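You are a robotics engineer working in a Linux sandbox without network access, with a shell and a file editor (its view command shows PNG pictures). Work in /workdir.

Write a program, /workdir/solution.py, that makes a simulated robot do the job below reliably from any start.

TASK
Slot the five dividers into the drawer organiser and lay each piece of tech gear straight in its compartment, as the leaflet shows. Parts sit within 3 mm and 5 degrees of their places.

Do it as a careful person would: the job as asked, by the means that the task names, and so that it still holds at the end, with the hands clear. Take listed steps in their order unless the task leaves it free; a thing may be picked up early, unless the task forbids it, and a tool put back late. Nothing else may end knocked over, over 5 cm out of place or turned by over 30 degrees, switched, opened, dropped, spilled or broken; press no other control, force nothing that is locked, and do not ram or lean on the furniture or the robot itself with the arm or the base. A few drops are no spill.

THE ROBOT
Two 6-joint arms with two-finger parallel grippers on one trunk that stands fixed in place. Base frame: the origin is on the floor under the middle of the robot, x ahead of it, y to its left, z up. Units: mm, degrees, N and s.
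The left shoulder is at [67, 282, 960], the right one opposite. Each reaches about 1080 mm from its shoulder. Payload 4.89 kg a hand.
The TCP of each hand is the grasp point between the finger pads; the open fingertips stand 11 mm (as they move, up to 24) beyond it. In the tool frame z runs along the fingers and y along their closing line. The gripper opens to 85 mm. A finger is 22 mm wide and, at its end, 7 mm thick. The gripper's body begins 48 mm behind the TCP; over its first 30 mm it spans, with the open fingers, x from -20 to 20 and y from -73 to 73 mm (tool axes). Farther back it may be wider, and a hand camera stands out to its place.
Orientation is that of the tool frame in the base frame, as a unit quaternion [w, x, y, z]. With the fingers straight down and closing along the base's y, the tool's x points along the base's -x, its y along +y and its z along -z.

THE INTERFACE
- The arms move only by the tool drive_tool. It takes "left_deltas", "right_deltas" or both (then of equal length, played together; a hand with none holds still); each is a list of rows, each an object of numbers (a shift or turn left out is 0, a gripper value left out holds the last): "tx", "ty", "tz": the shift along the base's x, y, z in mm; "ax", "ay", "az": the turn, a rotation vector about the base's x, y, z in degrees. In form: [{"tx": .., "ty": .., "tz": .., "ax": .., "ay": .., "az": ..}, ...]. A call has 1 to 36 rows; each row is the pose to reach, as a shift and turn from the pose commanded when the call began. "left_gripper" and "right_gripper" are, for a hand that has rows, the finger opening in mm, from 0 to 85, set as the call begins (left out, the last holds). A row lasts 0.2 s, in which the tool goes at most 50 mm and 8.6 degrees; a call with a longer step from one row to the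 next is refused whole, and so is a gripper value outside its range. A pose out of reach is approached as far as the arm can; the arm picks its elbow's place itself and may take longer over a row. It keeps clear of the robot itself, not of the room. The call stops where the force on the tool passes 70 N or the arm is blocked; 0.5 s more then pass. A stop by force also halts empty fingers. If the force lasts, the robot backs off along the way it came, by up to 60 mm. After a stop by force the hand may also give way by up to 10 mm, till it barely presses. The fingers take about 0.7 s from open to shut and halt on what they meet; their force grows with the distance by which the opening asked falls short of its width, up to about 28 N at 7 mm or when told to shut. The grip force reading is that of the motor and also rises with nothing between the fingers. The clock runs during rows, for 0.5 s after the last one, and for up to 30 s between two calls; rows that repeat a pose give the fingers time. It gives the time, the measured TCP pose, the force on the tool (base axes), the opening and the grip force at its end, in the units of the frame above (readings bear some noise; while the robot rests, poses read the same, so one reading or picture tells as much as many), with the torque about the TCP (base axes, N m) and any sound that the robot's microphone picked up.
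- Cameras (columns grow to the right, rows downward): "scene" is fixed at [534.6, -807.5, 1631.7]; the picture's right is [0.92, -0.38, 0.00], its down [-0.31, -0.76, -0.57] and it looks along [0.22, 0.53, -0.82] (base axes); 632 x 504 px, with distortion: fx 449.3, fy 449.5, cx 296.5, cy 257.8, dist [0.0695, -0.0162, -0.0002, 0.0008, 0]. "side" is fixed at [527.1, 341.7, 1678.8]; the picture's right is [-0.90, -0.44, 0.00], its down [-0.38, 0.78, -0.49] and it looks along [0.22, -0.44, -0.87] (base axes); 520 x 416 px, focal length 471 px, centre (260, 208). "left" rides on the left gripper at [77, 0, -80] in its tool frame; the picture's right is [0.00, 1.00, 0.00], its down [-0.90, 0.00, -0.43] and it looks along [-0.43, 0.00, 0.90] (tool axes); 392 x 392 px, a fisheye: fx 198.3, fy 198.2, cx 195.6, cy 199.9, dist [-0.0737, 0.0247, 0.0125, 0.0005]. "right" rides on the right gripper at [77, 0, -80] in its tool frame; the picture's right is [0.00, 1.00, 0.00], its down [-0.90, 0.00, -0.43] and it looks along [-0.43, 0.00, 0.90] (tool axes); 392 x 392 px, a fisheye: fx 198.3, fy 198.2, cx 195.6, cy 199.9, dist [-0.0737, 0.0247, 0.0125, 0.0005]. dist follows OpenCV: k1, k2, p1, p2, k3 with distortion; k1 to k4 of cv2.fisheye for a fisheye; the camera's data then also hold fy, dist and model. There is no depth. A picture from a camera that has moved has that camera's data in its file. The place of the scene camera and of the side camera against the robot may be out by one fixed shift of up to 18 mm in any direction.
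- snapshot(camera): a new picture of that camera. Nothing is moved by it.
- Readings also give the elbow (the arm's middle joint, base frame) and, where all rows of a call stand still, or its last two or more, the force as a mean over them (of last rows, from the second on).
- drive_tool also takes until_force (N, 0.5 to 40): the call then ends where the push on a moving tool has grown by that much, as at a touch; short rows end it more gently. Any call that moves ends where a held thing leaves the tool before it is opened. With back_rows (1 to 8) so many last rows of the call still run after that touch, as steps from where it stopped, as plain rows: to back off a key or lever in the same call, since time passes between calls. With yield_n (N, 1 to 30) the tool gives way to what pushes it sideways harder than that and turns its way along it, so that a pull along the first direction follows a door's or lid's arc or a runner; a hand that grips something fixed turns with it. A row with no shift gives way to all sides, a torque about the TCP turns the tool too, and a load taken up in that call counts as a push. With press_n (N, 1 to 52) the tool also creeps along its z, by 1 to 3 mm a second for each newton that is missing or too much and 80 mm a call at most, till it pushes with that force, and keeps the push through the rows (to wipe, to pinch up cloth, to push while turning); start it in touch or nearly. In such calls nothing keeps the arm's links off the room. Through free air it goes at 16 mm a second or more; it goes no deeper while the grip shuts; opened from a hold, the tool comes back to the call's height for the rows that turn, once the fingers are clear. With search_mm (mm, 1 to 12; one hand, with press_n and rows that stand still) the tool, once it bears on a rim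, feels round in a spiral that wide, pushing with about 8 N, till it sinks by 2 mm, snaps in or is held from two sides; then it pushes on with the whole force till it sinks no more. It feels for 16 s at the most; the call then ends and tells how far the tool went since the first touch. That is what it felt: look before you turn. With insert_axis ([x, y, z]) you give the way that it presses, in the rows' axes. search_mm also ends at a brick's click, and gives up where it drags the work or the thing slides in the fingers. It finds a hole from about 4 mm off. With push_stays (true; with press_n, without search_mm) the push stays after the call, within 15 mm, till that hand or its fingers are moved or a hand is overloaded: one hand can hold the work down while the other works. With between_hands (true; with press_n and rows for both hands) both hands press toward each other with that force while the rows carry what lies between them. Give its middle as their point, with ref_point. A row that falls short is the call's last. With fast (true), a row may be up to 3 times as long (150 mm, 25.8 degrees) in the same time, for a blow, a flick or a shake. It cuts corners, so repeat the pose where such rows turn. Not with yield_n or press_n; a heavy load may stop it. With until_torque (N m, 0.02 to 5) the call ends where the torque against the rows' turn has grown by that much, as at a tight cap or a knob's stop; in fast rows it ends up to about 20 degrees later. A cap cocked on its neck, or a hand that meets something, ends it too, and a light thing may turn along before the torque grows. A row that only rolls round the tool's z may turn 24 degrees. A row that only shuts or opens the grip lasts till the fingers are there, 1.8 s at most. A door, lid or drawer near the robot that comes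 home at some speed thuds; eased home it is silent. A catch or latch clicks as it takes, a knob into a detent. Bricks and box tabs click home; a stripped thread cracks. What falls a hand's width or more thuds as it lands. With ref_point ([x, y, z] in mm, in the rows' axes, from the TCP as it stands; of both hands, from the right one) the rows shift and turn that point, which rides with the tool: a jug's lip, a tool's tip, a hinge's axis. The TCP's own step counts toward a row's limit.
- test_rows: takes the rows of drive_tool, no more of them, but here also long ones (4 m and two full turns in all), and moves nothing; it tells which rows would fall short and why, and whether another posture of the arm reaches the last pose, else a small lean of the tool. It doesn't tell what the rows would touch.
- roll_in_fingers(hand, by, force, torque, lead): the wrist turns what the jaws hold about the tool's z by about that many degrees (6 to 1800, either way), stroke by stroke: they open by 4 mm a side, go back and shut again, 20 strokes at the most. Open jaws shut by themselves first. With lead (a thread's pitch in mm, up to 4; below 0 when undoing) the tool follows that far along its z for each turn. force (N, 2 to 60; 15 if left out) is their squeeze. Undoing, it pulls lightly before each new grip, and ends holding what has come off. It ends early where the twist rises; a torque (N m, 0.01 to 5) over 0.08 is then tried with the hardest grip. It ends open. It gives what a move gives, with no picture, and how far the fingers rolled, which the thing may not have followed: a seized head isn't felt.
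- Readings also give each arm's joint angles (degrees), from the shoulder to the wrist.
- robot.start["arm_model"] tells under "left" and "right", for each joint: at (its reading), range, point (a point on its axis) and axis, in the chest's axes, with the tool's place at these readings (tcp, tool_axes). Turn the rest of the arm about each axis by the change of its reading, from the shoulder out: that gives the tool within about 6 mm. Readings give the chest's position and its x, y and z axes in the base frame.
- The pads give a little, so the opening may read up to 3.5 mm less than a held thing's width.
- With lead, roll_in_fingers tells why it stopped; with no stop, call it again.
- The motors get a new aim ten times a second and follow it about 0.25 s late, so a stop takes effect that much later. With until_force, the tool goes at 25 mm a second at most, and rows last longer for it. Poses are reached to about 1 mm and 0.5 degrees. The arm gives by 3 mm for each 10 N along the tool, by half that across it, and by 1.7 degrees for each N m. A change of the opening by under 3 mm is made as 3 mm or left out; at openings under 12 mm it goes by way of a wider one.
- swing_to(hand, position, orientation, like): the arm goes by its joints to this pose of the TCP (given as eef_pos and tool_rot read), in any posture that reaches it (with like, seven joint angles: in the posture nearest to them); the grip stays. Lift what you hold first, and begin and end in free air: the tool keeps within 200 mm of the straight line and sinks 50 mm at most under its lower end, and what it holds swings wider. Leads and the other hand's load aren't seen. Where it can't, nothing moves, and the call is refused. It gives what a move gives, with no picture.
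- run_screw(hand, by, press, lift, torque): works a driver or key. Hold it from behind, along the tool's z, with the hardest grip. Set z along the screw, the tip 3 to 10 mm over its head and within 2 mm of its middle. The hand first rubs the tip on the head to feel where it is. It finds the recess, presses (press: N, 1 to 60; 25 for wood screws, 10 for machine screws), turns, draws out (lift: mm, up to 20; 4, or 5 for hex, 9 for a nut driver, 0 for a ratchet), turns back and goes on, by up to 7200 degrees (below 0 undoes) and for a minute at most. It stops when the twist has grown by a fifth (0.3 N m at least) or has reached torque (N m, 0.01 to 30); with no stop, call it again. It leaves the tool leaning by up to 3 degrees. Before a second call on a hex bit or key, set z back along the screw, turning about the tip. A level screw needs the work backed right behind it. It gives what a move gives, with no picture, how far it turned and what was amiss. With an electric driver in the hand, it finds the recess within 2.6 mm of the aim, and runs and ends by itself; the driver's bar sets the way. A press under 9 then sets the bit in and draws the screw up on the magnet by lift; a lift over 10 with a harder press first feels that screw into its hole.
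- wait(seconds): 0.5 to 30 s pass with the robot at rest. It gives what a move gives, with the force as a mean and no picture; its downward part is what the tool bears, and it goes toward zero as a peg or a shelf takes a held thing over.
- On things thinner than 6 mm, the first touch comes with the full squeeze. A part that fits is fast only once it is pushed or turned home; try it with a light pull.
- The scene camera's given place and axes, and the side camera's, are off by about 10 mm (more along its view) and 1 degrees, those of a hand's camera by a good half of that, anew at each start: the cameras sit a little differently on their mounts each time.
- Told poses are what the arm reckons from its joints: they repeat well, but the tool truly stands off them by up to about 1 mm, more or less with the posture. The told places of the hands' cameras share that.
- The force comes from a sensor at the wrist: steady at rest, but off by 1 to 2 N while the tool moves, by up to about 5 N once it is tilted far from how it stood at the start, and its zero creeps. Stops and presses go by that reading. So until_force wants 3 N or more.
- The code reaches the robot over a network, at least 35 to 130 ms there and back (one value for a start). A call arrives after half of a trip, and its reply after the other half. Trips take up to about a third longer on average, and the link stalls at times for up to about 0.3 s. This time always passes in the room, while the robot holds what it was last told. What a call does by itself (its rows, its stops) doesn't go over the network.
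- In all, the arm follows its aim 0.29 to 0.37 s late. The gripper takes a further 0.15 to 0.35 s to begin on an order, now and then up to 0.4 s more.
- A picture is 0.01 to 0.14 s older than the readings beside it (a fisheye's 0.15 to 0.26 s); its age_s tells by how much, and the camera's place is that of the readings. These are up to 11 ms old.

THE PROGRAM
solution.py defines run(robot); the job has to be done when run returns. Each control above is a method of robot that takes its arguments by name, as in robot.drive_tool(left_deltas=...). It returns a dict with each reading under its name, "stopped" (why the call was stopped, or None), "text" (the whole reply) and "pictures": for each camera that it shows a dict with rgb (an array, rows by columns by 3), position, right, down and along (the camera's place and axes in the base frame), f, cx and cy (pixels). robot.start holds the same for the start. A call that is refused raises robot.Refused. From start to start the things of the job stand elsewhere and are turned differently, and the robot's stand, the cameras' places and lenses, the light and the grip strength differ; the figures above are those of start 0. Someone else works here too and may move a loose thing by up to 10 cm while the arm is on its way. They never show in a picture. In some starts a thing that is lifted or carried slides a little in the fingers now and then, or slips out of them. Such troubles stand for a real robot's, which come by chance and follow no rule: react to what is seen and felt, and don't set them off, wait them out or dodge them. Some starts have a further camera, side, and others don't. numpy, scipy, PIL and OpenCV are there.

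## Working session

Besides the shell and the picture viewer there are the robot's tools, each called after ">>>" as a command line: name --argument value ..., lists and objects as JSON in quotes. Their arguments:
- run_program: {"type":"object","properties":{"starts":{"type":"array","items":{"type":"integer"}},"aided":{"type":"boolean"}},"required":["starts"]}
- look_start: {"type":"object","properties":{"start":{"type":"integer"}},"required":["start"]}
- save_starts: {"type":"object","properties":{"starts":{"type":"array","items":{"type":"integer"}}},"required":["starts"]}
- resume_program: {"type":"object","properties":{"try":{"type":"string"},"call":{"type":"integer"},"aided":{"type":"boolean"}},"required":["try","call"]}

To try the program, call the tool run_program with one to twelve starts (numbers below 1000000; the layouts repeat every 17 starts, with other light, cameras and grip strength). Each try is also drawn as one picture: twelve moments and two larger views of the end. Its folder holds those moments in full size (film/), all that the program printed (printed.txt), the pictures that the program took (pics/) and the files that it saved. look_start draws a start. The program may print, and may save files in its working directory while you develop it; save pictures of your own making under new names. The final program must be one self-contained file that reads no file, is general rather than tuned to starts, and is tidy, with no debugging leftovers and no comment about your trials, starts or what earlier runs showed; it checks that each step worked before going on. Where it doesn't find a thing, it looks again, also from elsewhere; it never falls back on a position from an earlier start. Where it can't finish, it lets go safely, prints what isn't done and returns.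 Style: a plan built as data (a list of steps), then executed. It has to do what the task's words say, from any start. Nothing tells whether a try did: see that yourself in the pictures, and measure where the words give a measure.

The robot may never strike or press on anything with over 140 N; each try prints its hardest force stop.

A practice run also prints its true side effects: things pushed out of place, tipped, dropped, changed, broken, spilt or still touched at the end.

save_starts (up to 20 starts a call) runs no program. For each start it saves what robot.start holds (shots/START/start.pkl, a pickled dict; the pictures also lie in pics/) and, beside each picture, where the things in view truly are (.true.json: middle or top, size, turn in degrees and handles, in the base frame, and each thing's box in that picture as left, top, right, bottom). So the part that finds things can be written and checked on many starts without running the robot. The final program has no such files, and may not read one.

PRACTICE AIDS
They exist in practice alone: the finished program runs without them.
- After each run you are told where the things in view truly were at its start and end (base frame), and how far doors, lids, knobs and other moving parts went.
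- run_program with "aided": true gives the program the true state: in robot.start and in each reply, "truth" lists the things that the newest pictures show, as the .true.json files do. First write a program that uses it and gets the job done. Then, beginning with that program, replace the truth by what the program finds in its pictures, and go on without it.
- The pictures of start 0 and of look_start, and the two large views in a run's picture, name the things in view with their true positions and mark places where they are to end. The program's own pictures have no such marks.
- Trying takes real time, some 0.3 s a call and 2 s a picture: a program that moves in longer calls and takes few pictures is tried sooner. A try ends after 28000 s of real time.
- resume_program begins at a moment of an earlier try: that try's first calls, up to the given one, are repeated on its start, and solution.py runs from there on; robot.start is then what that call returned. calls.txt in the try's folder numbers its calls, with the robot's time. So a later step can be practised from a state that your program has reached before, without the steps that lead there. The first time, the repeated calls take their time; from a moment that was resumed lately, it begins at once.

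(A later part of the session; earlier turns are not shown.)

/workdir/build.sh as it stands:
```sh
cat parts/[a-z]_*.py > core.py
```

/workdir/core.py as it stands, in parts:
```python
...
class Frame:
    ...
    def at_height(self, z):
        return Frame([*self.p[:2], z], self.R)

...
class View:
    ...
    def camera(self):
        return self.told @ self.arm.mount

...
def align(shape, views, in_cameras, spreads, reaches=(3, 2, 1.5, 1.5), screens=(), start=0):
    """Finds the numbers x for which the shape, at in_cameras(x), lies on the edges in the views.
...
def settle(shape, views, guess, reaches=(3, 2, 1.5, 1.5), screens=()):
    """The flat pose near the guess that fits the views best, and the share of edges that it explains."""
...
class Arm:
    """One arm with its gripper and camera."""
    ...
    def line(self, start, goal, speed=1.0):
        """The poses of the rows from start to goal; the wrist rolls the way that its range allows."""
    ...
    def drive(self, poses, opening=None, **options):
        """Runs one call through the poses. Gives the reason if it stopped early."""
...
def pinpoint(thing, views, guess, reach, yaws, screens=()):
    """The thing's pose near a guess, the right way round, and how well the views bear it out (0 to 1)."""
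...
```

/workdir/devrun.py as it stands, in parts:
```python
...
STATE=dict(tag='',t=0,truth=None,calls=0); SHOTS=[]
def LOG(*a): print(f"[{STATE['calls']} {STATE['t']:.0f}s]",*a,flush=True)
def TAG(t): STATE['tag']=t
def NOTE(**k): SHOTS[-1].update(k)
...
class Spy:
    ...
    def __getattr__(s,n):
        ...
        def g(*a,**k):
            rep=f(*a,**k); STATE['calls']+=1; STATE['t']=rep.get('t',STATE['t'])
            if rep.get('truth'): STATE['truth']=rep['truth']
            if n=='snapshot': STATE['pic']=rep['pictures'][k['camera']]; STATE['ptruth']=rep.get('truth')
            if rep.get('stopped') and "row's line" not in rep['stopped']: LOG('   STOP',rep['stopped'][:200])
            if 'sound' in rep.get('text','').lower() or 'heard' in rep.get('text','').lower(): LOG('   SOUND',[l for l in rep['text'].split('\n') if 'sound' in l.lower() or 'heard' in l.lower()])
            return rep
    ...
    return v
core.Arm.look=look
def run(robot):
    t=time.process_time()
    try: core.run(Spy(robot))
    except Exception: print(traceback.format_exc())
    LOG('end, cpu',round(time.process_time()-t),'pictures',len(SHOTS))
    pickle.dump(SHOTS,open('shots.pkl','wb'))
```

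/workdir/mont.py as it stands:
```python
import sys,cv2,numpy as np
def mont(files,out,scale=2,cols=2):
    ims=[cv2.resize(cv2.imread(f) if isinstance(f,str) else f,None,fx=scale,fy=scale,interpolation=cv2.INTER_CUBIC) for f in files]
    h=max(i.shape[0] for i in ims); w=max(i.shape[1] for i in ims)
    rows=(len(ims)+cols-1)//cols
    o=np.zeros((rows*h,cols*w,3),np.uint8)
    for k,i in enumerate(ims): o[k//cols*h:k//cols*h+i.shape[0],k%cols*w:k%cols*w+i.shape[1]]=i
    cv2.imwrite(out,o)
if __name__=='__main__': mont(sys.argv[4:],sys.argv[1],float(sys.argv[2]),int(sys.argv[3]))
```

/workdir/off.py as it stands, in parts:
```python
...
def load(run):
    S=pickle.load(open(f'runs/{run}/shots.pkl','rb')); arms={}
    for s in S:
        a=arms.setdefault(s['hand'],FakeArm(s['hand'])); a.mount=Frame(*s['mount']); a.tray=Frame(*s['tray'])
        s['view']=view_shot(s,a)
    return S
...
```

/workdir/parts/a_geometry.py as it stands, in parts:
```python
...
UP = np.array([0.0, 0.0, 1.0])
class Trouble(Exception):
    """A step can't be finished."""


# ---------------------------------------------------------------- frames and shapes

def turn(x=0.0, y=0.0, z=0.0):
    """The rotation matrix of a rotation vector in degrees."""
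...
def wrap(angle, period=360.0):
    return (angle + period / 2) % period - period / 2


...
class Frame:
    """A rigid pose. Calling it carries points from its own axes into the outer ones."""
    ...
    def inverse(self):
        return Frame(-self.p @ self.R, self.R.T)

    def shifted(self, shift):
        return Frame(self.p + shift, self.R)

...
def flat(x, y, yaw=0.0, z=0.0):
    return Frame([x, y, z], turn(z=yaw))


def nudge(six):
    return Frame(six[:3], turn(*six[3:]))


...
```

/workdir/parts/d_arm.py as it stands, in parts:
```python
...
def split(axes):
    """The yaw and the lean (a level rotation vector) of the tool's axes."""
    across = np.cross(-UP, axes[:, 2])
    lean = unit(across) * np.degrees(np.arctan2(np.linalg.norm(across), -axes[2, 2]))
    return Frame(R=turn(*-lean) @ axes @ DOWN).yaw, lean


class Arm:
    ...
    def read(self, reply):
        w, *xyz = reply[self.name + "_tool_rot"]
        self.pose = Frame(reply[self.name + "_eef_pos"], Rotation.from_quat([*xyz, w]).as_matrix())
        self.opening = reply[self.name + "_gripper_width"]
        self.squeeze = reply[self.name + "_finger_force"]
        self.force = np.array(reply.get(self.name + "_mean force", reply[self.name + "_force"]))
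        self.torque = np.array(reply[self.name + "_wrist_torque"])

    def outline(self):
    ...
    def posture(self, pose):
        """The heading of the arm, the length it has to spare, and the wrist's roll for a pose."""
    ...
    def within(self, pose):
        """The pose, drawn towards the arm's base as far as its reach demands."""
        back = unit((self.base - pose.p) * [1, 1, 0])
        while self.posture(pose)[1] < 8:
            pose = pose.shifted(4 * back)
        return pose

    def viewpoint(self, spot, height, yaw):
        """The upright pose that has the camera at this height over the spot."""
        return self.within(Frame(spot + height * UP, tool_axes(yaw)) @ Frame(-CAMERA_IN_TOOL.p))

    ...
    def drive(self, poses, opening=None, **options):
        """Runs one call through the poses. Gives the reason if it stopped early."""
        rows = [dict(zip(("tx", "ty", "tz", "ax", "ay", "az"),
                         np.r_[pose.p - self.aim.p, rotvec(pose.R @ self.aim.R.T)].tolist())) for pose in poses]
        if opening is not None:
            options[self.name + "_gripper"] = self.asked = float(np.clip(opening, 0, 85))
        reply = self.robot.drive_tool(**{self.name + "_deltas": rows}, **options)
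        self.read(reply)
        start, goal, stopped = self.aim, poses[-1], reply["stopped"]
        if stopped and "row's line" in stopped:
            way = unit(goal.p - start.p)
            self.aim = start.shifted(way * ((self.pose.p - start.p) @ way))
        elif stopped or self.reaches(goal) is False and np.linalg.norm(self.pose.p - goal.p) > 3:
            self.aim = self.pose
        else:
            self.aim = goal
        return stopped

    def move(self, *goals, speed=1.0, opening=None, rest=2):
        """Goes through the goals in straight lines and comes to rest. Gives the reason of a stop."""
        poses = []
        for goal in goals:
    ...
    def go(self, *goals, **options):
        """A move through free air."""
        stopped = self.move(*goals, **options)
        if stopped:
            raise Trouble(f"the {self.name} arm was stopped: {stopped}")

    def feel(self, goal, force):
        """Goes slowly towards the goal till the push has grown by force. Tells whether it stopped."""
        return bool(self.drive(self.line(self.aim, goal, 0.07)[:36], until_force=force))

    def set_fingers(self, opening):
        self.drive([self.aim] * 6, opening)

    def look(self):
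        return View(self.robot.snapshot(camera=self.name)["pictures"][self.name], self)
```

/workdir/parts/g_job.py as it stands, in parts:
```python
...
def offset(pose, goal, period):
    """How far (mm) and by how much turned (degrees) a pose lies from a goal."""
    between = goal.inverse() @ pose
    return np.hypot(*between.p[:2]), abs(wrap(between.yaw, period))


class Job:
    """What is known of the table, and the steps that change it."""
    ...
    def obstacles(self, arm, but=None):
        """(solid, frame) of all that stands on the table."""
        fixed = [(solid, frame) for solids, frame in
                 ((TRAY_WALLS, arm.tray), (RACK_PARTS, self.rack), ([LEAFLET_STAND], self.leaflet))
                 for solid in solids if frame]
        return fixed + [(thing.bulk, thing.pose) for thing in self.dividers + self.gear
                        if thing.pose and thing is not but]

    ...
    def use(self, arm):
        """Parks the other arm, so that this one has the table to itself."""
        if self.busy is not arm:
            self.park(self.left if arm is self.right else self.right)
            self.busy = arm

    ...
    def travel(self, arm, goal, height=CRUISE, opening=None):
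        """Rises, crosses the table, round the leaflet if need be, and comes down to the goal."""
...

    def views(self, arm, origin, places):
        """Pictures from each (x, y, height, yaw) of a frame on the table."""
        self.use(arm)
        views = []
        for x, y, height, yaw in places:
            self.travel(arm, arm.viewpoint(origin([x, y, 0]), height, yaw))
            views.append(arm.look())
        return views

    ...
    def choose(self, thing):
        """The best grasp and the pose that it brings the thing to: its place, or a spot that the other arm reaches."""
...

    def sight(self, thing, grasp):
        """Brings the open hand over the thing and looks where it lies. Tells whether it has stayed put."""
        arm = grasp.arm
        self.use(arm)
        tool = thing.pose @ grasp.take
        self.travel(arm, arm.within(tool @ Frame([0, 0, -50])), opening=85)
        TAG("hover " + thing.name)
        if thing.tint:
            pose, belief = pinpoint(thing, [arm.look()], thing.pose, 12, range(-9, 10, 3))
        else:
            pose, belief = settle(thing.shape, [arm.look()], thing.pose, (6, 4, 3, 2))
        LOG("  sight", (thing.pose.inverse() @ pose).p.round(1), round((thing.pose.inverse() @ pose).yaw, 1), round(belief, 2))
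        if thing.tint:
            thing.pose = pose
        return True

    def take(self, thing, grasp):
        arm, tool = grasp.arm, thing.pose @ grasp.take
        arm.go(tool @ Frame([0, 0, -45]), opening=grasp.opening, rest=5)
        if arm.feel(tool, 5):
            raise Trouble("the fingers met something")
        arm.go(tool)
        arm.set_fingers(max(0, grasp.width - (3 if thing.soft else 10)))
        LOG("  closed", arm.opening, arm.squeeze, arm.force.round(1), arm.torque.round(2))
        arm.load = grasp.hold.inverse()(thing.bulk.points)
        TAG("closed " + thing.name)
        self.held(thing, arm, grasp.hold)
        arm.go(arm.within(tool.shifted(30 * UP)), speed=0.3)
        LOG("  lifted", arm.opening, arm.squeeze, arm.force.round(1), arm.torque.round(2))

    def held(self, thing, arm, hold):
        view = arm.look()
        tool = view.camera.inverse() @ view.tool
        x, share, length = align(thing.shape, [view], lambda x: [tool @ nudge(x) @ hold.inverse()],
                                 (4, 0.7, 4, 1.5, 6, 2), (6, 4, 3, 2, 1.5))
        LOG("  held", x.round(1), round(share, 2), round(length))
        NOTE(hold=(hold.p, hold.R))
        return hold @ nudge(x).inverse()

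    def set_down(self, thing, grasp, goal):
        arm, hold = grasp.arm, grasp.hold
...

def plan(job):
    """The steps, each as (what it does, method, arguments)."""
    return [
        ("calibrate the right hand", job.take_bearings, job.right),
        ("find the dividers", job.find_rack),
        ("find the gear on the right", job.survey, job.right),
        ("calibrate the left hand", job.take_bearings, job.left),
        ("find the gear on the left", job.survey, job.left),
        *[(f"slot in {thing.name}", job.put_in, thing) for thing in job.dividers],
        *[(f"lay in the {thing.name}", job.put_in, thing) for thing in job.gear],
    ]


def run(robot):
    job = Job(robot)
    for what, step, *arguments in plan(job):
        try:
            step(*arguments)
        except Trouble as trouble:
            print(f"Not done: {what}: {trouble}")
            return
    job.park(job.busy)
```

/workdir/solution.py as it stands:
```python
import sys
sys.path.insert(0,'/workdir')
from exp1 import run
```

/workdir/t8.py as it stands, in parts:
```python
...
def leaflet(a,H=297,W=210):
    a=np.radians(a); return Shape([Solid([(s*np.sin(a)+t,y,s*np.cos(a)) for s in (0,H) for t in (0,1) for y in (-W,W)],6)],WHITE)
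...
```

```bash
cd /workdir
python3 - <<'EOF'
p='parts/a_geometry.py'; s=open(p).read()
s=s.replace('''    """A step can't be finished."""
''','''    """A step can't be finished."""


class Setback(Trouble):
    """An attempt has failed, but another may work."""
''')
open(p,'w').write(s)
p='parts/d_arm.py'; s=open(p).read()
s=s.replace('''        start, goal, stopped = self.aim, poses[-1], reply["stopped"]
''','''        start, goal, stopped = self.aim, poses[-1], reply["stopped"]
        lost = self.load is not None and (self.opening < self.asked + 1.5 or "left the tool" in (stopped or ""))
''')
s=s.replace('''            self.aim = goal
        return stopped
''','''            self.aim = goal
        if lost:
            self.load = None
            raise Setback("it slipped out of the fingers")
        return stopped
''')
s=s.replace('''raise Trouble(f"the {self.name} arm was stopped''','''raise Setback(f"the {self.name} arm was stopped''')
open(p,'w').write(s)

p='parts/g_job.py'; s=open(p).read()
a=s.index('    def sight(self'); b=s.index('def plan(job)')
s=s[:a]+'''    def sight(self, thing, grasp):
        """Brings the open hand over the thing and looks where it lies. Tells whether it has stayed put."""
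        arm, before = grasp.arm, thing.pose
        self.use(arm)
        self.travel(arm, arm.within(before @ grasp.take @ Frame([0, 0, -50])), opening=85)
        TAG("hover " + thing.name)
        if thing.tint:
            pose, belief = pinpoint(thing, [arm.look()], before, 12, range(-9, 10, 3))
        else:
            pose, belief = settle(thing.shape, [arm.look()], before, (6, 4, 3, 2))
        LOG("  sight", (before.inverse() @ pose).p.round(1), round((before.inverse() @ pose).yaw, 1), round(belief, 2))
        NOTE(pose=(pose.p, pose.R))
        if belief < 0.5:
            raise Setback("it isn't where it was")
        if thing.tint:
            thing.pose = pose

    def take(self, thing, grasp):
        arm, tool = grasp.arm, thing.pose @ grasp.take
        arm.go(tool @ Frame([0, 0, -45]), opening=grasp.opening, rest=5)
        if arm.feel(tool, 5):
            raise Setback("the fingers met something")
        arm.go(tool)
        arm.set_fingers(max(0, grasp.width - (4.5 if thing.soft else 10)))
        LOG("  closed", arm.opening, arm.squeeze, arm.force.round(1), arm.torque.round(2))
        if not -3.7 < arm.opening - grasp.width < 3:
            raise Setback("the fingers didn't close on it")
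        arm.load = grasp.hold.inverse()(thing.bulk.points)
        TAG("closed " + thing.name)
        self.held(thing, arm, grasp.hold)
        arm.go(arm.within(tool.shifted(30 * UP)), speed=0.3)

    def held(self, thing, arm, hold):
        view = arm.look()
        tool = view.camera.inverse() @ view.tool
        x, share, length = align(thing.shape, [view], lambda x: [tool @ nudge(x) @ hold.inverse()],
                                 (4, 0.7, 4, 1.5, 6, 2), (6, 4, 3, 2, 1.5))
        LOG("  held", x.round(1), round(share, 2), round(length), "truth", ERR(thing, view.tool @ hold.inverse()))
        NOTE(hold=(hold.p, hold.R))
        return hold @ nudge(x).inverse()

    def ease_in(self, arm, tool, goal):
        """Brings a divider's ends past the rim, stepping along it away from an end that is caught there."""
        free = arm.twist()
        arm.go(tool.shifted(25 * UP), speed=0.1)
        for _ in range(8):
            twist = (arm.twist() - free) @ goal.R[:, 1]
            LOG("  twist", round(twist, 2))
            if abs(twist) < 0.12:
                return tool
            tool = tool.shifted(0.8 * np.sign(twist) * goal.R[:, 0])
            arm.go(tool.shifted(25 * UP), rest=3)
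        return tool

    def set_down(self, thing, grasp, goal):
        arm, hold = grasp.arm, grasp.hold
        self.travel(arm, (goal @ hold).shifted(52 * UP))
        TAG("over " + thing.name)
        self.held(thing, arm, hold)
        tool = goal @ hold
        arm.go(tool.shifted(36 * UP))
        if not thing.tint:
            tool = self.ease_in(arm, tool, goal)
        stopped = arm.feel(tool.shifted(-4 * UP), 4 if thing.tint else 6)
        LOG("  down", stopped, (arm.pose.p - tool.p).round(1), arm.opening)
        arm.load, thing.pose = None, goal
        arm.set_fingers(grasp.width + 3)
        arm.go(arm.aim.shifted(45 * UP), speed=0.3)

    def inspect(self, thing, arm):
        TAG("check " + thing.name)
        self.travel(arm, arm.viewpoint(thing.pose.p, 175, arm.posture(arm.aim)[0]), opening=85)
        view = arm.look()
        screens = self.obstacles(arm, thing)
        pose, share = settle(thing.shape, [view], thing.pose, (4, 3, 2, 1.5), screens if thing.tint else ())
        LOG("  check", (thing.pose.inverse() @ pose).p.round(1), round((thing.pose.inverse() @ pose).yaw, 1), round(share, 2), "truth", ERR(thing, thing.pose))
        NOTE(pose=(thing.pose.p, thing.pose.R))
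        thing.pose = pose

    def put_in(self, thing):
        for _ in range(4):
            grasp, goal = self.choose(thing)
            LOG(thing.name, grasp.arm.name, "cost", round(grasp.cost, 1), "open", grasp.opening, np.round(np.hstack(split((thing.pose @ grasp.take).R))), grasp.take.p.round(1))
            try:
                self.sight(thing, grasp)
                self.take(thing, grasp)
                self.set_down(thing, grasp, goal)
                self.inspect(thing, grasp.arm)
            except Setback as setback:
                LOG("  SETBACK", setback)
                if not RECOVER(self, thing, grasp):
                    return
            if offset(thing.pose, grasp.arm.tray @ thing.place, thing.period)[0] < 20:
                thing.done = True
                return


'''+s[b:]
open(p,'w').write(s)

p='parts/d_arm.py'; s=open(p).read()
s=s.replace('''        self.force = np.array(reply.get(self.name + "_mean force", reply[self.name + "_force"]))
        self.torque = np.array(reply[self.name + "_wrist_torque"])
''','''        self.force = np.array(reply[self.name + "_force"])
        self.torque = np.array(reply[self.name + "_wrist_torque"])

    def twist(self):
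        """The torque about the wrist's sensor, which is steadier than that about the TCP."""
        return self.torque + np.cross(0.15 * self.pose.R[:, 2], self.force)
''')
open(p,'w').write(s)

p='devrun.py'; s=open(p).read()
s=s.replace('''def LOG(*a): print(f"[{STATE['calls']} {STATE['t']:.0f}s]",*a,flush=True)''','''def LOG(*a): print(f"[{STATE['calls']}]",*a,file=open('log.txt','a'))
KEY={'green carton':'green','white carton':'white','mouse':'mouse','battery case':'orange','phone clamp':'clamp','card safe':'yellow','action camera':'camera','power bank':'purple','tripod':'tripod','microphone':'shotgun'}
def TRUE(thing,near):
    key=KEY.get(thing.name) or thing.name[:-2]
    c=[t for t in STATE['truth'] or [] if key in t['name']]
    return min(c,key=lambda t:np.linalg.norm(t['centre']-near)) if c else None
def ERR(thing,pose):
    c=pose([-3*(thing.name=='tripod'),0,thing.size[2]/2]); t=TRUE(thing,c)
    return t and f"{((t['centre']-c)@pose.R).round(1)} {core.wrap(t['yaw']-pose.yaw,180):.0f} {t['size']}"
def RECOVER(job,thing,grasp):
    a=grasp.arm; spot=a.pose.p*[1,1,0]+[0,0,a.tray.p[2]]; LOG('  lost at',a.pose.p,a.opening,a.asked); at=a.pose
    TAG('lost '+thing.name); a.load=None; a.look(); a.go(a.within(a.aim.shifted(core.UP*70)),opening=85 if a.aim.p[2]>800 else grasp.opening)
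    h=a.posture(a.aim)[0]; thing.pose=None
    try:
        for x,y,z,yaw in [(0,0,260,0),(-20,90,200,-90),(-20,-90,200,90),(-90,0,190,0),(50,0,210,0)]:
            job.travel(a,a.viewpoint(np.minimum(spot,[900,1e4,1e4])+[x,y,0],z,h+yaw),opening=85); a.look()
            NOTE(at=(at.p,at.R),world=[(t.name,t.pose.p,t.pose.R) for t in job.dividers+job.gear if t.pose],rack=(job.rack.p,job.rack.R),leaflet=(job.leaflet.p,job.leaflet.R))
    except core.Setback: pass
    t=TRUE(thing,spot); LOG('  landed',t)
    if t is None: return False
    z=t['centre'][2]-thing.size[2]/2
    if min(abs(z-740),abs(z-744))<0.8 and np.abs(np.array(t['size'])-thing.size).max()<7:
        thing.pose=core.flat(*t['centre'][:2],t['yaw'],z-740+a.tray.p[2]); return True
    return False
core.ERR,core.RECOVER=ERR,RECOVER''')
s=s.replace("if rep.get('truth'): STATE['truth']=rep['truth']","if rep.get('truth'): STATE['truth']=rep['truth']\n            if STATE['calls']==8: LOG(list(rep.keys()))")
open(p,'w').write(s)
EOF
sed -i 's/from exp1 import run/from devrun import run/' solution.py; sh build.sh; python3 -c "import devrun"
```

```text
(no output)
```

>>> run_program --starts '[1,3]' --aided true

```text
start 1: the program ran to its end; ended at 767 s after 346 calls; force stops 0; side effects: none; picture: runs/014_start1/film.png
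truly, at the start (base frame, mm): drawer organiser middle [725.0, -197.0, 757.0], turned -89.0 degrees; long divider middle [878.0, -286.0, 758.0], turned -91.0 degrees; long divider middle [902.0, -286.0, 758.0], turned -91.0 degrees; short divider middle [926.0, -287.0, 758.0], turned -91.0 degrees; short divider middle [950.0, -287.0, 758.0], turned -91.0 degrees; short divider middle [974.0, -287.0, 758.0], turned -91.0 degrees; pink travel mouse middle [724.0, -450.0, 755.0], turned -23.0 degrees; green clip microphone carton middle [631.0, 73.0, 757.0], turned -85.0 degrees; purple power bank middle [743.0, 62.0, 752.0], turned -179.0 degrees; mini shotgun microphone middle [829.0, -647.0, 757.0], turned 97.0 degrees; white watch strap carton middle [875.0, 53.0, 752.0], turned -32.0 degrees; folded red tripod middle [841.0, -478.0, 753.0], turned 95.0 degrees; blue phone clamp middle [992.0, 171.0, 756.0], turned -110.0 degrees; orange battery case middle [763.0, -635.0, 750.0], turned 76.0 degrees; grey action camera middle [1030.0, -535.0, 761.0], turned -107.0 degrees; yellow card safe middle [827.0, 152.0, 750.0], turned 148.0 degrees
truly, at the end (base frame, mm): drawer organiser middle [725.0, -196.0, 757.0], turned -89.0 degrees; long divider middle [693.0, -197.0, 758.0], turned -89.0 degrees; long divider middle [758.0, -196.0, 758.0], turned -89.0 degrees; short divider middle [724.0, -132.0, 758.0], turned -179.0 degrees; short divider middle [725.0, -197.0, 758.0], turned -179.0 degrees; short divider middle [726.0, -262.0, 758.0], turned -179.0 degrees; pink travel mouse middle [648.0, -73.0, 759.0], turned -91.0 degrees; green clip microphone carton middle [799.0, -73.0, 761.0], turned -89.0 degrees; purple power bank middle [802.0, -316.0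, 756.0], turned -89.0 degrees; mini shotgun microphone middle [651.0, -317.0, 761.0], turned -89.0 degrees; white watch strap carton middle [722.0, -76.0, 756.0], turned -89.0 degrees; folded red tripod middle [727.0, -315.0, 757.0], turned -89.0 degrees; blue phone clamp middle [648.0, -165.0, 760.0], turned -180.0 degrees; orange battery case middle [802.0, -163.0, 754.0], turned -179.0 degrees; grey action camera middle [652.0, -229.0, 765.0], turned 1.0 degrees; yellow card safe middle [803.0, -227.0, 754.0], turned -180.0 degrees

start 3: the program ran to its end; ended at 765 s after 350 calls; force stops 0; side effects: none; picture: runs/014_start3/film.png
truly, at the start (base frame, mm): drawer organiser middle [740.0, -216.0, 757.0], turned -88.0 degrees; long divider middle [890.0, -210.0, 758.0], turned -90.0 degrees; long divider middle [914.0, -210.0, 758.0], turned -90.0 degrees; short divider middle [938.0, -210.0, 758.0], turned -90.0 degrees; short divider middle [962.0, -210.0, 758.0], turned -90.0 degrees; short divider middle [986.0, -210.0, 758.0], turned -90.0 degrees; pink travel mouse middle [646.0, -525.0, 755.0], turned -29.0 degrees; green clip microphone carton middle [790.0, 80.0, 757.0], turned -95.0 degrees; purple power bank middle [897.0, 39.0, 752.0], turned -170.0 degrees; mini shotgun microphone middle [748.0, -574.0, 757.0], turned 106.0 degrees; white watch strap carton middle [849.0, 233.0, 752.0], turned 17.0 degrees; folded red tripod middle [863.0, -566.0, 753.0], turned -136.0 degrees; blue phone clamp middle [880.0, 133.0, 756.0], turned -29.0 degrees; orange battery case middle [963.0, -517.0, 750.0], turned 125.0 degrees; grey action camera middle [808.0, -467.0, 761.0], turned -100.0 degrees; yellow card safe middle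 [690.0, 93.0, 750.0], turned 160.0 degrees
truly, at the end (base frame, mm): drawer organiser middle [740.0, -215.0, 757.0], turned -88.0 degrees; long divider middle [708.0, -216.0, 758.0], turned -88.0 degrees; long divider middle [773.0, -214.0, 758.0], turned -88.0 degrees; short divider middle [738.0, -150.0, 758.0], turned -178.0 degrees; short divider middle [740.0, -215.0, 758.0], turned -178.0 degrees; short divider middle [927.0, -242.0, 751.0], turned -114.0 degrees; pink travel mouse middle [662.0, -96.0, 759.0], turned -88.0 degrees; green clip microphone carton middle [812.0, -90.0, 761.0], turned -88.0 degrees; purple power bank middle [820.0, -336.0, 756.0], turned -88.0 degrees; mini shotgun microphone middle [669.0, -339.0, 761.0], turned -89.0 degrees; white watch strap carton middle [736.0, -91.0, 756.0], turned -88.0 degrees; folded red tripod middle [744.0, -337.0, 757.0], turned -89.0 degrees; blue phone clamp middle [665.0, -186.0, 760.0], turned 2.0 degrees; orange battery case middle [815.0, -180.0, 754.0], turned -178.0 degrees; grey action camera middle [668.0, -249.0, 765.0], turned 1.0 degrees; yellow card safe middle [817.0, -244.0, 754.0], turned -178.0 degrees
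```

```bash
cd /workdir; cut -c1-140 runs/014_start1/log.txt | grep -v "twist 0\.0\|twist -0\.0" | sed -n '1,2p;8,200p' | sed 's/^\[[0-9]*\] //' | grep -v "^  closed" ; grep "^\[8\]" runs/014_start1/log.txt
```

```text
['stopped', 'text', 't', 'left_eef_pos', 'left_tool_rot', 'left_force', 'left_mean force', 'left_wrist_torque', 'left_gripper_width', 'l
right [ -5.23   1.38 -15.98] [-0.04 -0.02  0.22] [ 725.26 -196.61  739.  ] 0.63 0.9951881215164677
long divider 1 right cost 0.4 open 14.0 [89.  0. -0.  0.] [ 0.   0.  32.3]
  sight [ 0.2 -0.1  0. ] -0.1 0.95
  held [ 1.  -0.2 -1.8  0.   1.8 -0. ] 0.98 446 truth [0.8 0.5 1. ] -0 [354.0, 4.0, 28.0]
  held [ 1.   0.7 -0.5 -0.3 -2.8  0. ] 0.62 441 truth [0.3 0.4 1.3] 0 [354.0, 4.0, 28.0]
  down True [-0.2  0.5 -0.1] 4.1
  check [0.5 0.2 0. ] 0.0 0.96 truth [ 0.  -0.3  1. ] 0 [354.0, 4.0, 28.0]
long divider 2 right cost 0.4 open 14.0 [89.  0. -0.  0.] [ 0.   0.  32.3]
  sight [-0.6  0.2  0. ] -0.1 0.97
  held [ 0.3 -0.3 -1.7  0.1  1.8  0.1] 0.98 440 truth [0.1 0.6 0.5] -1 [354.0, 4.0, 28.0]
  held [ 0.9  0.3 -0.2 -0.1 -0.9  0. ] 0.8 433 truth [0.3 0.6 1. ] -0 [354.0, 4.0, 28.0]
  down True [-0.1  0.5  0.5] 4.1
  check [-0.3  0.4  0. ] -0.0 0.97 truth [-0.3  0.7  1. ] 0 [354.0, 4.0, 28.0]
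short divider 1 right cost 0.3 open 14.0 [89.  0. -0.  0.] [ 0.   0.  32.3]
  sight [0.2 0.4 0. ] -0.1 0.98
  held [-1.1  0.  -0.4 -0.   1.1  0. ] 0.99 372 truth [0.8 0.7 0.9] 0 [230.0, 4.0, 28.0]
  held [-0.5  0.8 -1.6 -0.3  0.   0.1] 0.99 371 truth [ 0.7 -0.   0.7] 0 [230.0, 4.0, 28.0]
  down True [0.4 0.5 0.2] 4.1
  check [ 1.2 -1.1  0. ] 0.0 0.99 truth [-0.5 -0.2  1. ] 0 [230.0, 4.0, 28.0]
short divider 2 right cost 0.3 open 14.0 [89.  0. -0.  0.] [ 0.   0.  32.3]
  sight [-0.1  0.3  0. ] 0.0 0.99
  held [-0.7 -0.  -0.8 -0.   0.6  0.1] 0.99 372 truth [ 0.5 -0.1  0.8] 0 [230.0, 4.0, 28.0]
  held [-1.   0.8 -2.2 -0.3  0.4  0.1] 0.97 375 truth [ 0.4 -0.5  0.4] -0 [230.0, 4.0, 28.0]
  down True [ 0.1 -0.5  0.2] 4.1
  check [ 0.4 -0.3  0. ] 0.1 0.99 truth [0.3 0.4 1. ] 0 [230.0, 4.0, 28.0]
short divider 3 right cost 1.4 open 18.75 [89. -0. -3.  0.] [-0.  -0.7 32.6]
  sight [0.1 0.4 0. ] -0.1 0.99
  held [-1.  -0.1 -0.6  0.   1.   0.2] 0.96 372 truth [ 0.2 -0.3  0.9] -1 [230.0, 4.0, 28.0]
  held [-0.   0.8 -1.4 -0.3 -0.7  0.1] 0.95 379 truth [-0.1 -0.1  0.5] 0 [230.0, 4.0, 28.0]
  down True [ 0.1 -0.3  0.1] 4.1
  check [ 0.6 -0.7  0. ] -0.0 0.97 truth [-0. -0.  1.] 0 [230.0, 4.0, 28.0]
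green carton right cost 0.4 open 64.0 [95.  0. -0.  0.] [ 0.  0. 31.]
  sight [-1.4 -0.5  0. ] 0.9 0.97
  held [-0.7 -0.   3.3  0.1  0.1  0.8] 0.93 320 truth [-0.3  0.3 -0.3] -1 [88.0, 50.0, 34.0]
  held [ 1.4 -1.4 -2.9 -1.7 -1.3 -0.2] 0.89 340 truth [-0.1  0.3 -0.7] -1 [88.0, 50.0, 34.0]
  down True [0.3 0.4 1.3] 49.7
  check [ 0.5 -0.6  0. ] -0.3 0.97 truth [-0.2 -1.1  1. ] -1 [88.0, 50.0, 34.0]
white carton left cost 1.1 open 44.0 [-32.   0.  -0.   0.] [ 0.   0.  28.4]
  sight [-0.4 -0.   0. ] -0.1 0.84
  held [-1.4 -0.3  0.3 -0.5  1.1 -0.2] 0.78 301 truth [-2.4  0.1  0.3] 0 [96.0, 30.0, 24.0]
  held [-1.6 -0.6  0.2  0.3  0.7 -0.3] 0.78 293 truth [-2.1 -0.3  0.2] 1 [96.0, 30.0, 24.0]
  down True [-0.1 -0.  -0.5] 30.0
  check [-0.9  1.7  0. ] 0.4 0.98 truth [-1.7  1.3  0.1] 1 [96.0, 30.0, 24.0]
mouse right cost 1.0 open 69.0 [-23.   0.  -0.   0.] [-12.    0.   25.9]
  sight [ 0.2 -0.2  0. ] 1.1 0.76
  held [-1.1  0.2 -0.2 -0.   2.9  2.5] 0.53 207 truth [ 0.5 -0.2  0.7] -2 [95.0, 56.0, 31.0]
  held [ 0.7  0.9 -4.2 -1.   7.3  3.2] 0.62 218 truth [-0.1  0.7  1. ] -2 [95.0, 56.0, 31.0]
  down True [ 0.1  0.9 12.3] 53.5
  check [-3.2 -0.9  0. ] -2.1 0.85 truth [-2.5 -0.9  0.5] -2 [95.0, 56.0, 31.0]
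battery case right cost 1.1 open 47.0 [-103.    0.   -0.    0.] [ 0.   0.  27.1]
  sight [ 0.2 -0.6  0. ] -0.2 0.98
  held [-1.2  0.6  0.  -0.   1.   0.3] 1.0 154 truth [-2.  -0.1  0.4] 0 [58.0, 33.0, 20.0]
  held [-2.9  0.5  0.8  0.1  1.5  0.1] 0.94 147 truth [-1.5  0.4 -0.1] 0 [58.0, 33.0, 20.0]
  down True [-0.   1.1  0.5] 32.9
  check [-2.  -1.7  0. ] -0.1 0.95 truth [-2.1 -0.8  1. ] 0 [58.0, 33.0, 20.0]
charger right cost 0.4 open 44.0 [67.  0. -0.  0.] [ 0.   0.  35.4]
  sight [-1.6  1.8  0. ] 1.2 0.93
  held [ 0.1  0.1  1.1 -0.2 -1.1  0. ] 0.91 88 truth None
  held [-0.   0.5  0.5 -0.7 -0.1 -0.2] 1.0 88 truth None
  down True [0.5 0.5 1.4] 30.0
  check [ 1.7 -0.3  0. ] 0.1 0.92 truth None
phone clamp left cost 5.5 open 49.0 [ 70.  -4. -11.   0.] [ 0.   2.5 30.1]
  sight [1.3 0.5 0. ] -0.5 0.71
  held [-2.2 -1.8  5.9 -3.8  0.3  1.5] 0.64 490 truth [ 0.3 -1.8 -3.3] 0 [60.0, 32.0, 33.0]
  held [ 1.1 -1.7  1.2 -4.9 -1.5 -0.4] 0.5 494 truth [ 0.6 -0.9 -3.1] 0 [60.0, 32.0, 33.0]
  down True [-0.5 -0.2  6.7] 34.1
  check [-0.6  1.   0. ] -0.4 0.83 truth [ 0.1 -0.2 -0.4] -0 [60.0, 32.0, 33.0]
card safe right cost 3.3 open 46.75 [-32.  -8. -19.   0.] [ 4.2  0.6 30.6]
  sight [-1.9 -0.8  0. ] 0.6 0.91
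  held [-1.   1.1  2.4  0.9  2.2  0.7] 1.0 151 truth [-1.   0.2 -0.9] -1 [62.0, 32.0, 21.0]
  held [-0.5  1.2  2.3  0.4  0.3 -0.1] 0.98 151 truth [-1.4 -0.  -1.1] -1 [62.0, 32.0, 21.0]
  down True [0.7 0.7 3.1] 32.4
  check [-1.9 -1.9  0. ] -0.0 1.0 truth [-1.4 -0.8  0.5] -1 [62.0, 32.0, 21.0]
earbud case right cost 1.5 open 46.0 [31. -5.  9.  0.] [ 2.1  0.  29.8]
  sight [-0.7  0.2  0. ] 2.3 0.68
  held [-0.8  0.4  0.7 -0.5  2.7  1.3] 0.97 105 truth None
  held [ 0.6  0.4 -1.3 -0.3  4.4  0.5] 0.89 123 truth None
  down True [-0.3  0.7 -0.2] 31.9
  check [-2.2 -0.1  0. ] 0.2 0.68 truth None
action camera right cost 7.5 open 43.75 [-106.    5.  -17.    0.] [-8.8 -0.2 47. ]
  sight [-0.5  1.2  0. ] 0.8 0.59
  held [ 1.4 -0.1  0.7  0.2 -1.1 -0.5] 0.77 95 truth [ 1.9 -0.2 -5.2] 0 [60.0, 32.0, 42.0]
  held [-0.6  0.1  1.7 -0.9 -1.6 -0.3] 0.94 63 truth [ 2.1  0.2 -5.3] 0 [60.0, 32.0, 42.0]
  down True [-0.2  0.4  6.5] 25.9
  check [1.4 1.2 0. ] -0.2 0.78 truth [1.4 0.4 1. ] 0 [60.0, 32.0, 42.0]
power bank right cost 0.3 open 64.0 [ 1.  0. -0.  0.] [ 0.  0. 26.]
  sight [-1.4 -0.1  0. ] -0.2 0.86
  held [-1.2  0.9  2.5 -1.3 -0.1  0.1] 0.96 227 truth [-0.6 -0.6 -0.4] 0 [92.0, 50.0, 24.0]
  held [-0.1  0.8 -1.1 -0.4  3.1  0.9] 0.86 230 truth [-0.9  0.2 -1. ] -0 [92.0, 50.0, 24.0]
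  down True [-0.1  1.   1.7] 49.9
  check [-1.   1.5  0. ] 0.9 0.73 truth [-1.8  0.4  1. ] 0 [92.0, 50.0, 24.0]
tripod right cost 0.3 open 40.0 [-84.   0.  -0.   0.] [ 6.   0.  26.2]
  sight [0.3 0.1 0. ] -1.1 0.71
  held [-2.   0.7  2.  -0.2 -1.1  0.8] 0.84 187 truth [0.7 0.1 1.3] 0 [92.0, 26.0, 26.0]
  held [-2.1  0.1  0.2 -1.2  2.  -0.6] 0.82 189 truth [0.3 0.2 0.6] -0 [92.0, 26.0, 26.0]
  down True [ 0.2  1.1 -0. ] 25.9
  check [-1.5  0.3  0. ] 0.5 0.82 truth [-0.6  0.4  1. ] 0 [92.0, 26.0, 26.0]
microphone right cost 0.3 open 49.0 [-83.   0.  -0.   0.] [ 4.  0. 30.]
  sight [ 0.2 -0.5  0. ] -0.3 0.99
  held [-1.5  0.5  0.9 -0.7  0.8  0.2] 1.0 185 truth [-2.2 -0.1  1.1] 0 [94.0, 35.0, 35.0]
  held [-1.7  0.1  0.8 -0.3 -2.4 -0.2] 0.93 173 truth [-2.2  0.6  0.2] 0 [94.0, 35.0, 35.0]
  down True [-0.4  0.2  0.4] 34.8
  check [-2.3  0.1  0. ] -0.3 0.9 truth [-2.4 -0.6  0.5] 0 [94.0, 35.0, 35.0]
end, cpu 31 pictures 92
[8] ['stopped', 'text', 't', 'left_eef_pos', 'left_tool_rot', 'left_force', 'left_mean force', 'left_wrist_torque', 'left_gripper_width', 'left_finger_force', 'left_joint angles', 'left_elbow', 'right_eef_pos', 'right_tool_rot', 'right_force', 'right_mean force', 'right_wrist_torque', 'right_gripper_width', 'right_finger_force', 'right_joint angles', 'right_elbow', "right joints allow a turn about the tool's z of", 'chest position', 'chest axes', 'truth', 'pictures']
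```

```bash
cd /workdir && grep -B3 -A3 SETBACK runs/014_start3/log.txt | cut -c1-260; grep "closed" runs/014_start1/log.txt | cut -c1-40 | tr '\n' ' '
```

```text
[134]   closed 4.0 23.8 [ 0.6 -0.5  0.4] [-0.04  0.09  0.04]
[135]   held [ 0.6  0.5  2.5 -0.2  1.5 -0.1] 0.91 475 truth [-0.7 -0.  -0.4] 0 [230.0, 4.0, 28.0]
[137]    STOP stopped in row 9 (right hand): the held thing left the tool; the commanded pose is now the measured one
[137]   SETBACK it slipped out of the fingers
[137]   lost at [ 863.2 -246.8  829.3] 0.0 0.0
[150]   landed {'name': 'short divider', 'centre': [927.0, -242.0, 751.0], 'size': [230.0, 4.0, 28.0], 'yaw': -114.0, 'tilt': 89, 'foot_top_z': [744.0, 757.0]}
[150] green carton left cost 0.3 open 64.0 [-95.   0.  -0.   0.] [ 0.  0. 31.]
[66]   closed 4.1 18.7 [ 0.3 -0.2  0. ]  [83]   closed 4.1 18.7 [-0.6 -0.1 -0.3]  [100]   closed 4.1 18.0 [-0.2 -0.4 -0.3] [117]   closed 4.1 18.2 [-0.2 -0.1 -0.6] [134]   closed 4.1 18.6 [ 0.1  0.3 -0.5] [151]   closed 49.7 9.8 [-0.2 -0.7  2.5] [168]   closed 30.0 10.1 [ 0.  -0.1  0.8 [185]   closed 53.5 21.6 [ 0.5 -0.2 -0.6 [201]   closed 32.9 19.7 [ 0.3 -0.2 -0.5 [217]   closed 30.0 18.9 [ 0.4 -0.5 -0.2 [234]   closed 34.1 22.3 [-0.7 -0.7  0.7 [253]   closed 32.4 20.3 [-0.4 -0.1 -0.9 [269]   closed 31.9 19.0 [ 0.9 -0.6 -0.7 [285]   closed 27.6 22.4 [-0.5  1.   3.6 [301]   closed 49.9 21.0 [-0.2  0.  -0.1 [317]   closed 25.9 20.8 [ 1.3 -0.4 -0.3 [334]   closed 34.8 18.8 [ 0.6  0.4 -0.3 
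```

```bash
cd /workdir
cat > t10.py <<'EOF'
from off import *
ims=[]
for r in ('014_start1','014_start3'):
    S=pickle.load(open(f'runs/{r}/shots.pkl','rb'))
    for s in S:
        if 'mouse' in s['tag']:
            print(r,s['tag'],[t for t in s['truth'] if 'mouse' in t['name']])
            if 'over mouse'==s['tag']: ims.append(s['pic']['rgb'][:,:,::-1])
        if s['tag'].startswith('lost'): ims.append(s['pic']['rgb'][:,:,::-1])
mont(ims[:1]+ims[-1:]+ims[1:5],'v/a.png',1.3,3)
EOF
python3 t10.py; grep -A6 "^.[0-9]*. mouse" runs/014_start3/log.txt | cut -c1-130
```

```text
014_start1 hover mouse [{'name': 'pink travel mouse', 'centre': [724.0, -450.0, 755.0], 'size': [95.0, 56.0, 31.0], 'yaw': -23.0, 'tilt': 0, 'foot_top_z': [740.0, 771.0]}]
014_start1 closed mouse [{'name': 'pink travel mouse', 'centre': [725.0, -449.0, 755.0], 'size': [95.0, 56.0, 31.0], 'yaw': -24.0, 'tilt': 0, 'foot_top_z': [740.0, 771.0]}]
014_start1 over mouse [{'name': 'pink travel mouse', 'centre': [650.0, -75.0, 811.0], 'size': [95.0, 56.0, 31.0], 'yaw': -91.0, 'tilt': 1, 'foot_top_z': [795.0, 827.0]}]
014_start1 check mouse [{'name': 'pink travel mouse', 'centre': [648.0, -73.0, 759.0], 'size': [95.0, 56.0, 31.0], 'yaw': -91.0, 'tilt': 0, 'foot_top_z': [744.0, 775.0]}]
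014_start3 hover mouse [{'name': 'pink travel mouse', 'centre': [646.0, -525.0, 755.0], 'size': [95.0, 56.0, 31.0], 'yaw': -29.0, 'tilt': 0, 'foot_top_z': [740.0, 771.0]}]
014_start3 closed mouse [{'name': 'pink travel mouse', 'centre': [646.0, -525.0, 755.0], 'size': [95.0, 56.0, 31.0], 'yaw': -30.0, 'tilt': 0, 'foot_top_z': [740.0, 771.0]}]
014_start3 over mouse [{'name': 'pink travel mouse', 'centre': [663.0, -96.0, 811.0], 'size': [95.0, 56.0, 31.0], 'yaw': -88.0, 'tilt': 0, 'foot_top_z': [795.0, 827.0]}]
014_start3 check mouse [{'name': 'pink travel mouse', 'centre': [662.0, -97.0, 759.0], 'size': [95.0, 56.0, 31.0], 'yaw': -88.0, 'tilt': 0, 'foot_top_z': [744.0, 775.0]}]
[183] mouse right cost 1.0 open 69.0 [-27.   0.  -0.   0.] [-12.    0.   25.9]
[186]   sight [0.2 0.5 0. ] -1.7 0.73
[190]   closed 53.2 26.1 [-0.4 -0.4  1. ] [ 0.07 -0.05  0.01]
[191]   held [ 1.2  0.  -4.6 -0.3  3.5  1.1] 0.61 298 truth [-0.2  0.3 -0.6] -1 [95.0, 56.0, 31.0]
[194]   held [ 0.4  0.3 -1.6  0.1  0.5  1.7] 0.67 296 truth [-0.3  0.6 -0.1] 0 [95.0, 56.0, 31.0]
[196]   down True [0.8 0.9 0.5] 53.2
[200]   check [-0.3 -0.   0. ] -0.9 0.89 truth [-0.1  0.  -0.1] 0 [95.0, 56.0, 31.0]
```

View /workdir/v/a.png

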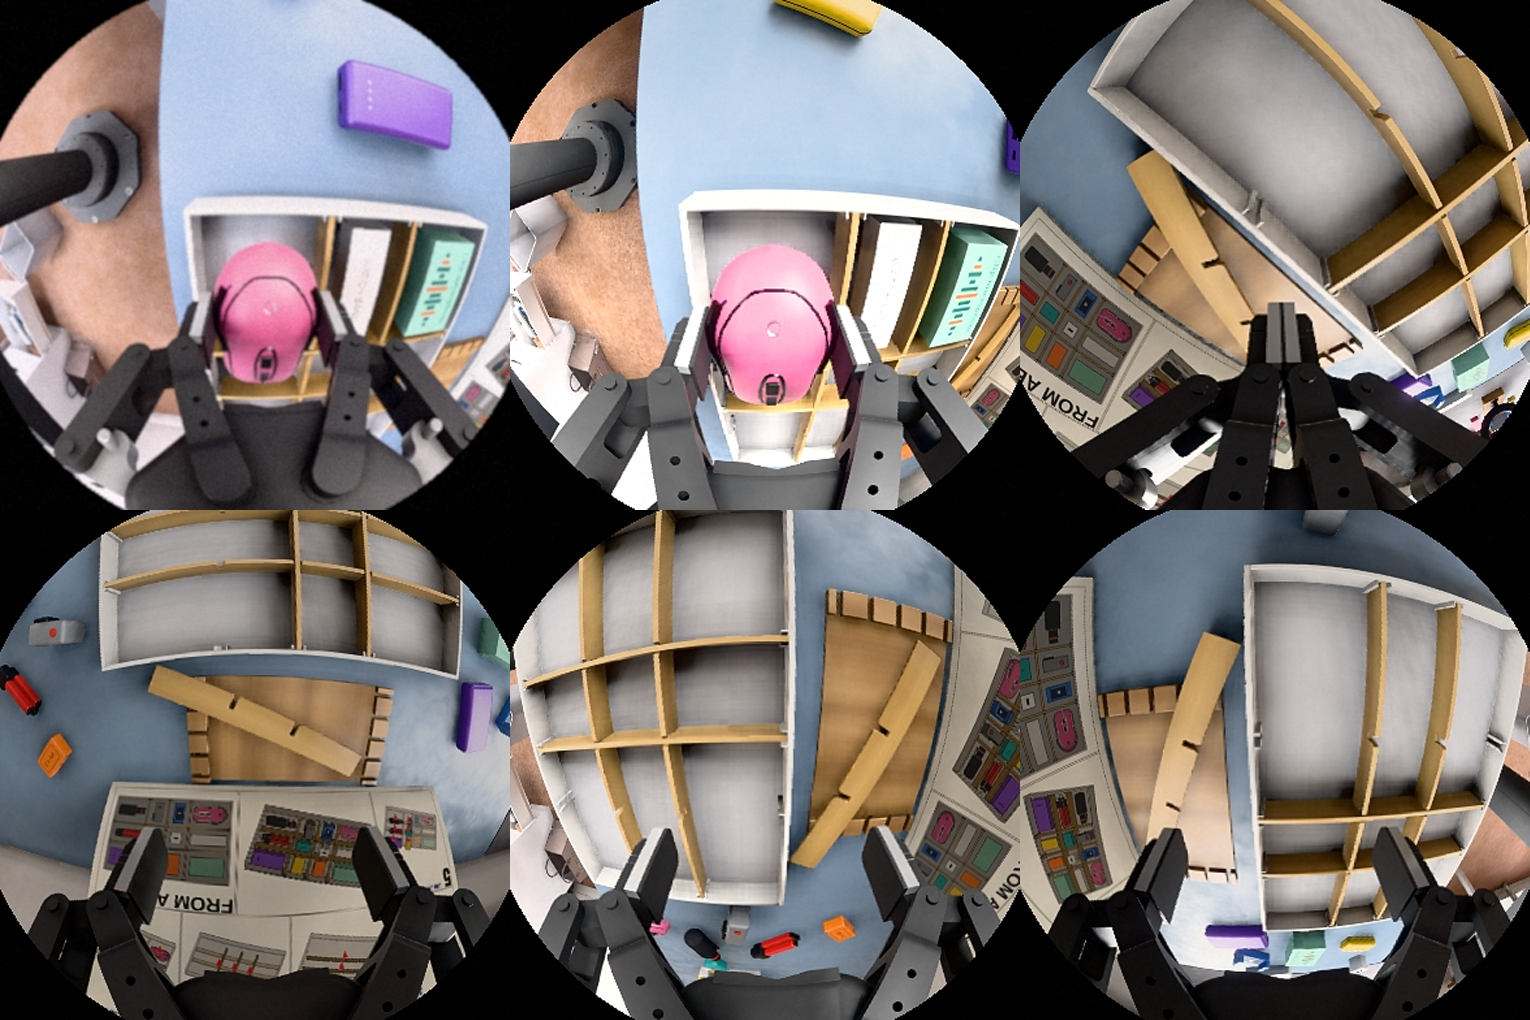

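```bash
cd /workdir
python3 - <<'EOF'
p='parts/g_job.py'; s=open(p).read()
s=s.replace('''        self.travel(arm, arm.within(before @ grasp.take @ Frame([0, 0, -50])), opening=85)
        TAG("hover " + thing.name)
''','''        TAG("top " + thing.name)
        tool = before @ grasp.take
        self.travel(arm, arm.viewpoint(before.p, 170 + 50 * (not thing.tint), split(tool.R)[0]), opening=85)
        arm.look()
        self.travel(arm, arm.within(tool @ Frame([0, 0, -50])), opening=85)
        TAG("hover " + thing.name)
''')
s=s.replace('''        self.travel(arm, arm.viewpoint(thing.pose.p, 175, arm.posture(arm.aim)[0]), opening=85)
        view = arm.look()
        screens = self.obstacles(arm, thing)
        pose, share = settle(thing.shape, [view], thing.pose''','''        heading = arm.posture(arm.aim)[0]
        views = self.views(arm, Frame(thing.pose.p), [(0, 0, 175, heading + roll) for roll in (-80, 80)], 85)
        screens = self.obstacles(arm, thing)
        pose, share = settle(thing.shape, views, thing.pose''')
s=s.replace("def views(self, arm, origin, places):","def views(self, arm, origin, places, opening=None):").replace("height, yaw))\n            views.append","height, yaw), opening=opening)\n            views.append")
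open(p,'w').write(s)
p='devrun.py'; s=open(p).read()
s=s.replace('''core.Arm.look=look
''','''core.Arm.look=look
import json,os
CFG=json.load(open('/workdir/chaos.json')) if os.path.exists('/workdir/chaos.json') else {}
RNG=np.random.default_rng()
_set_down=core.Job.set_down
def set_down(job,thing,grasp,goal,*a,**k):
    """test only: lets go of the thing somewhere on the way"""
    n=STATE.setdefault('drops',{}); arm=grasp.arm
    if n.get(thing.name,0)<CFG.get('each',1) and RNG.random()<CFG.get('gear' if thing.tint else 'dividers',0):
        n[thing.name]=n.get(thing.name,0)+1
        end=(goal@grasp.hold).shifted(52*core.UP); start=arm.aim.at_height(end.p[2]); rows=arm.line(start,end)
        k=int(len(rows)*min(1.0,RNG.uniform(CFG.get('from',0.15),1.25))); k=max(k,1)
        job.travel(arm,rows[k-1]); LOG('  CHAOS drop at',k,'of',len(rows))
        load,arm.load=arm.load,None
        arm.drive(rows[k:k+2]+[rows[min(k+1,len(rows)-1)]]*5,min(85,grasp.width+22))
        raise core.Setback('it slipped out of the fingers')
    return _set_down(job,thing,grasp,goal,*a,**k)
core.Job.set_down=set_down
''')
s=s.replace("if min(abs(z-740),abs(z-744))<0.8 and np.abs(np.array(t['size'])-thing.size).max()<7:","if abs(z-740)<0.8 and t['tilt']<2:")
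s=s.replace("""            if STATE['calls']==8: LOG(list(rep.keys()))\n""","")
s=s.replace("""            grasp, goal""","""            grasp, goal""")
s=s.replace('''def run(robot):
''','''_put=core.Job.put_in
def put_in(job,thing):
    try: _put(job,thing)
    except core.Trouble as t:
        LOG('  GAVE UP',thing.name,t); job.busy.load=None
if CFG: core.Job.put_in=put_in
def run(robot):
''')
open(p,'w').write(s)
EOF
echo '{"gear":0.85,"dividers":0,"from":0.3}' > chaos.json; sh build.sh; python3 -c "import devrun"
```

```text
(no output)
```

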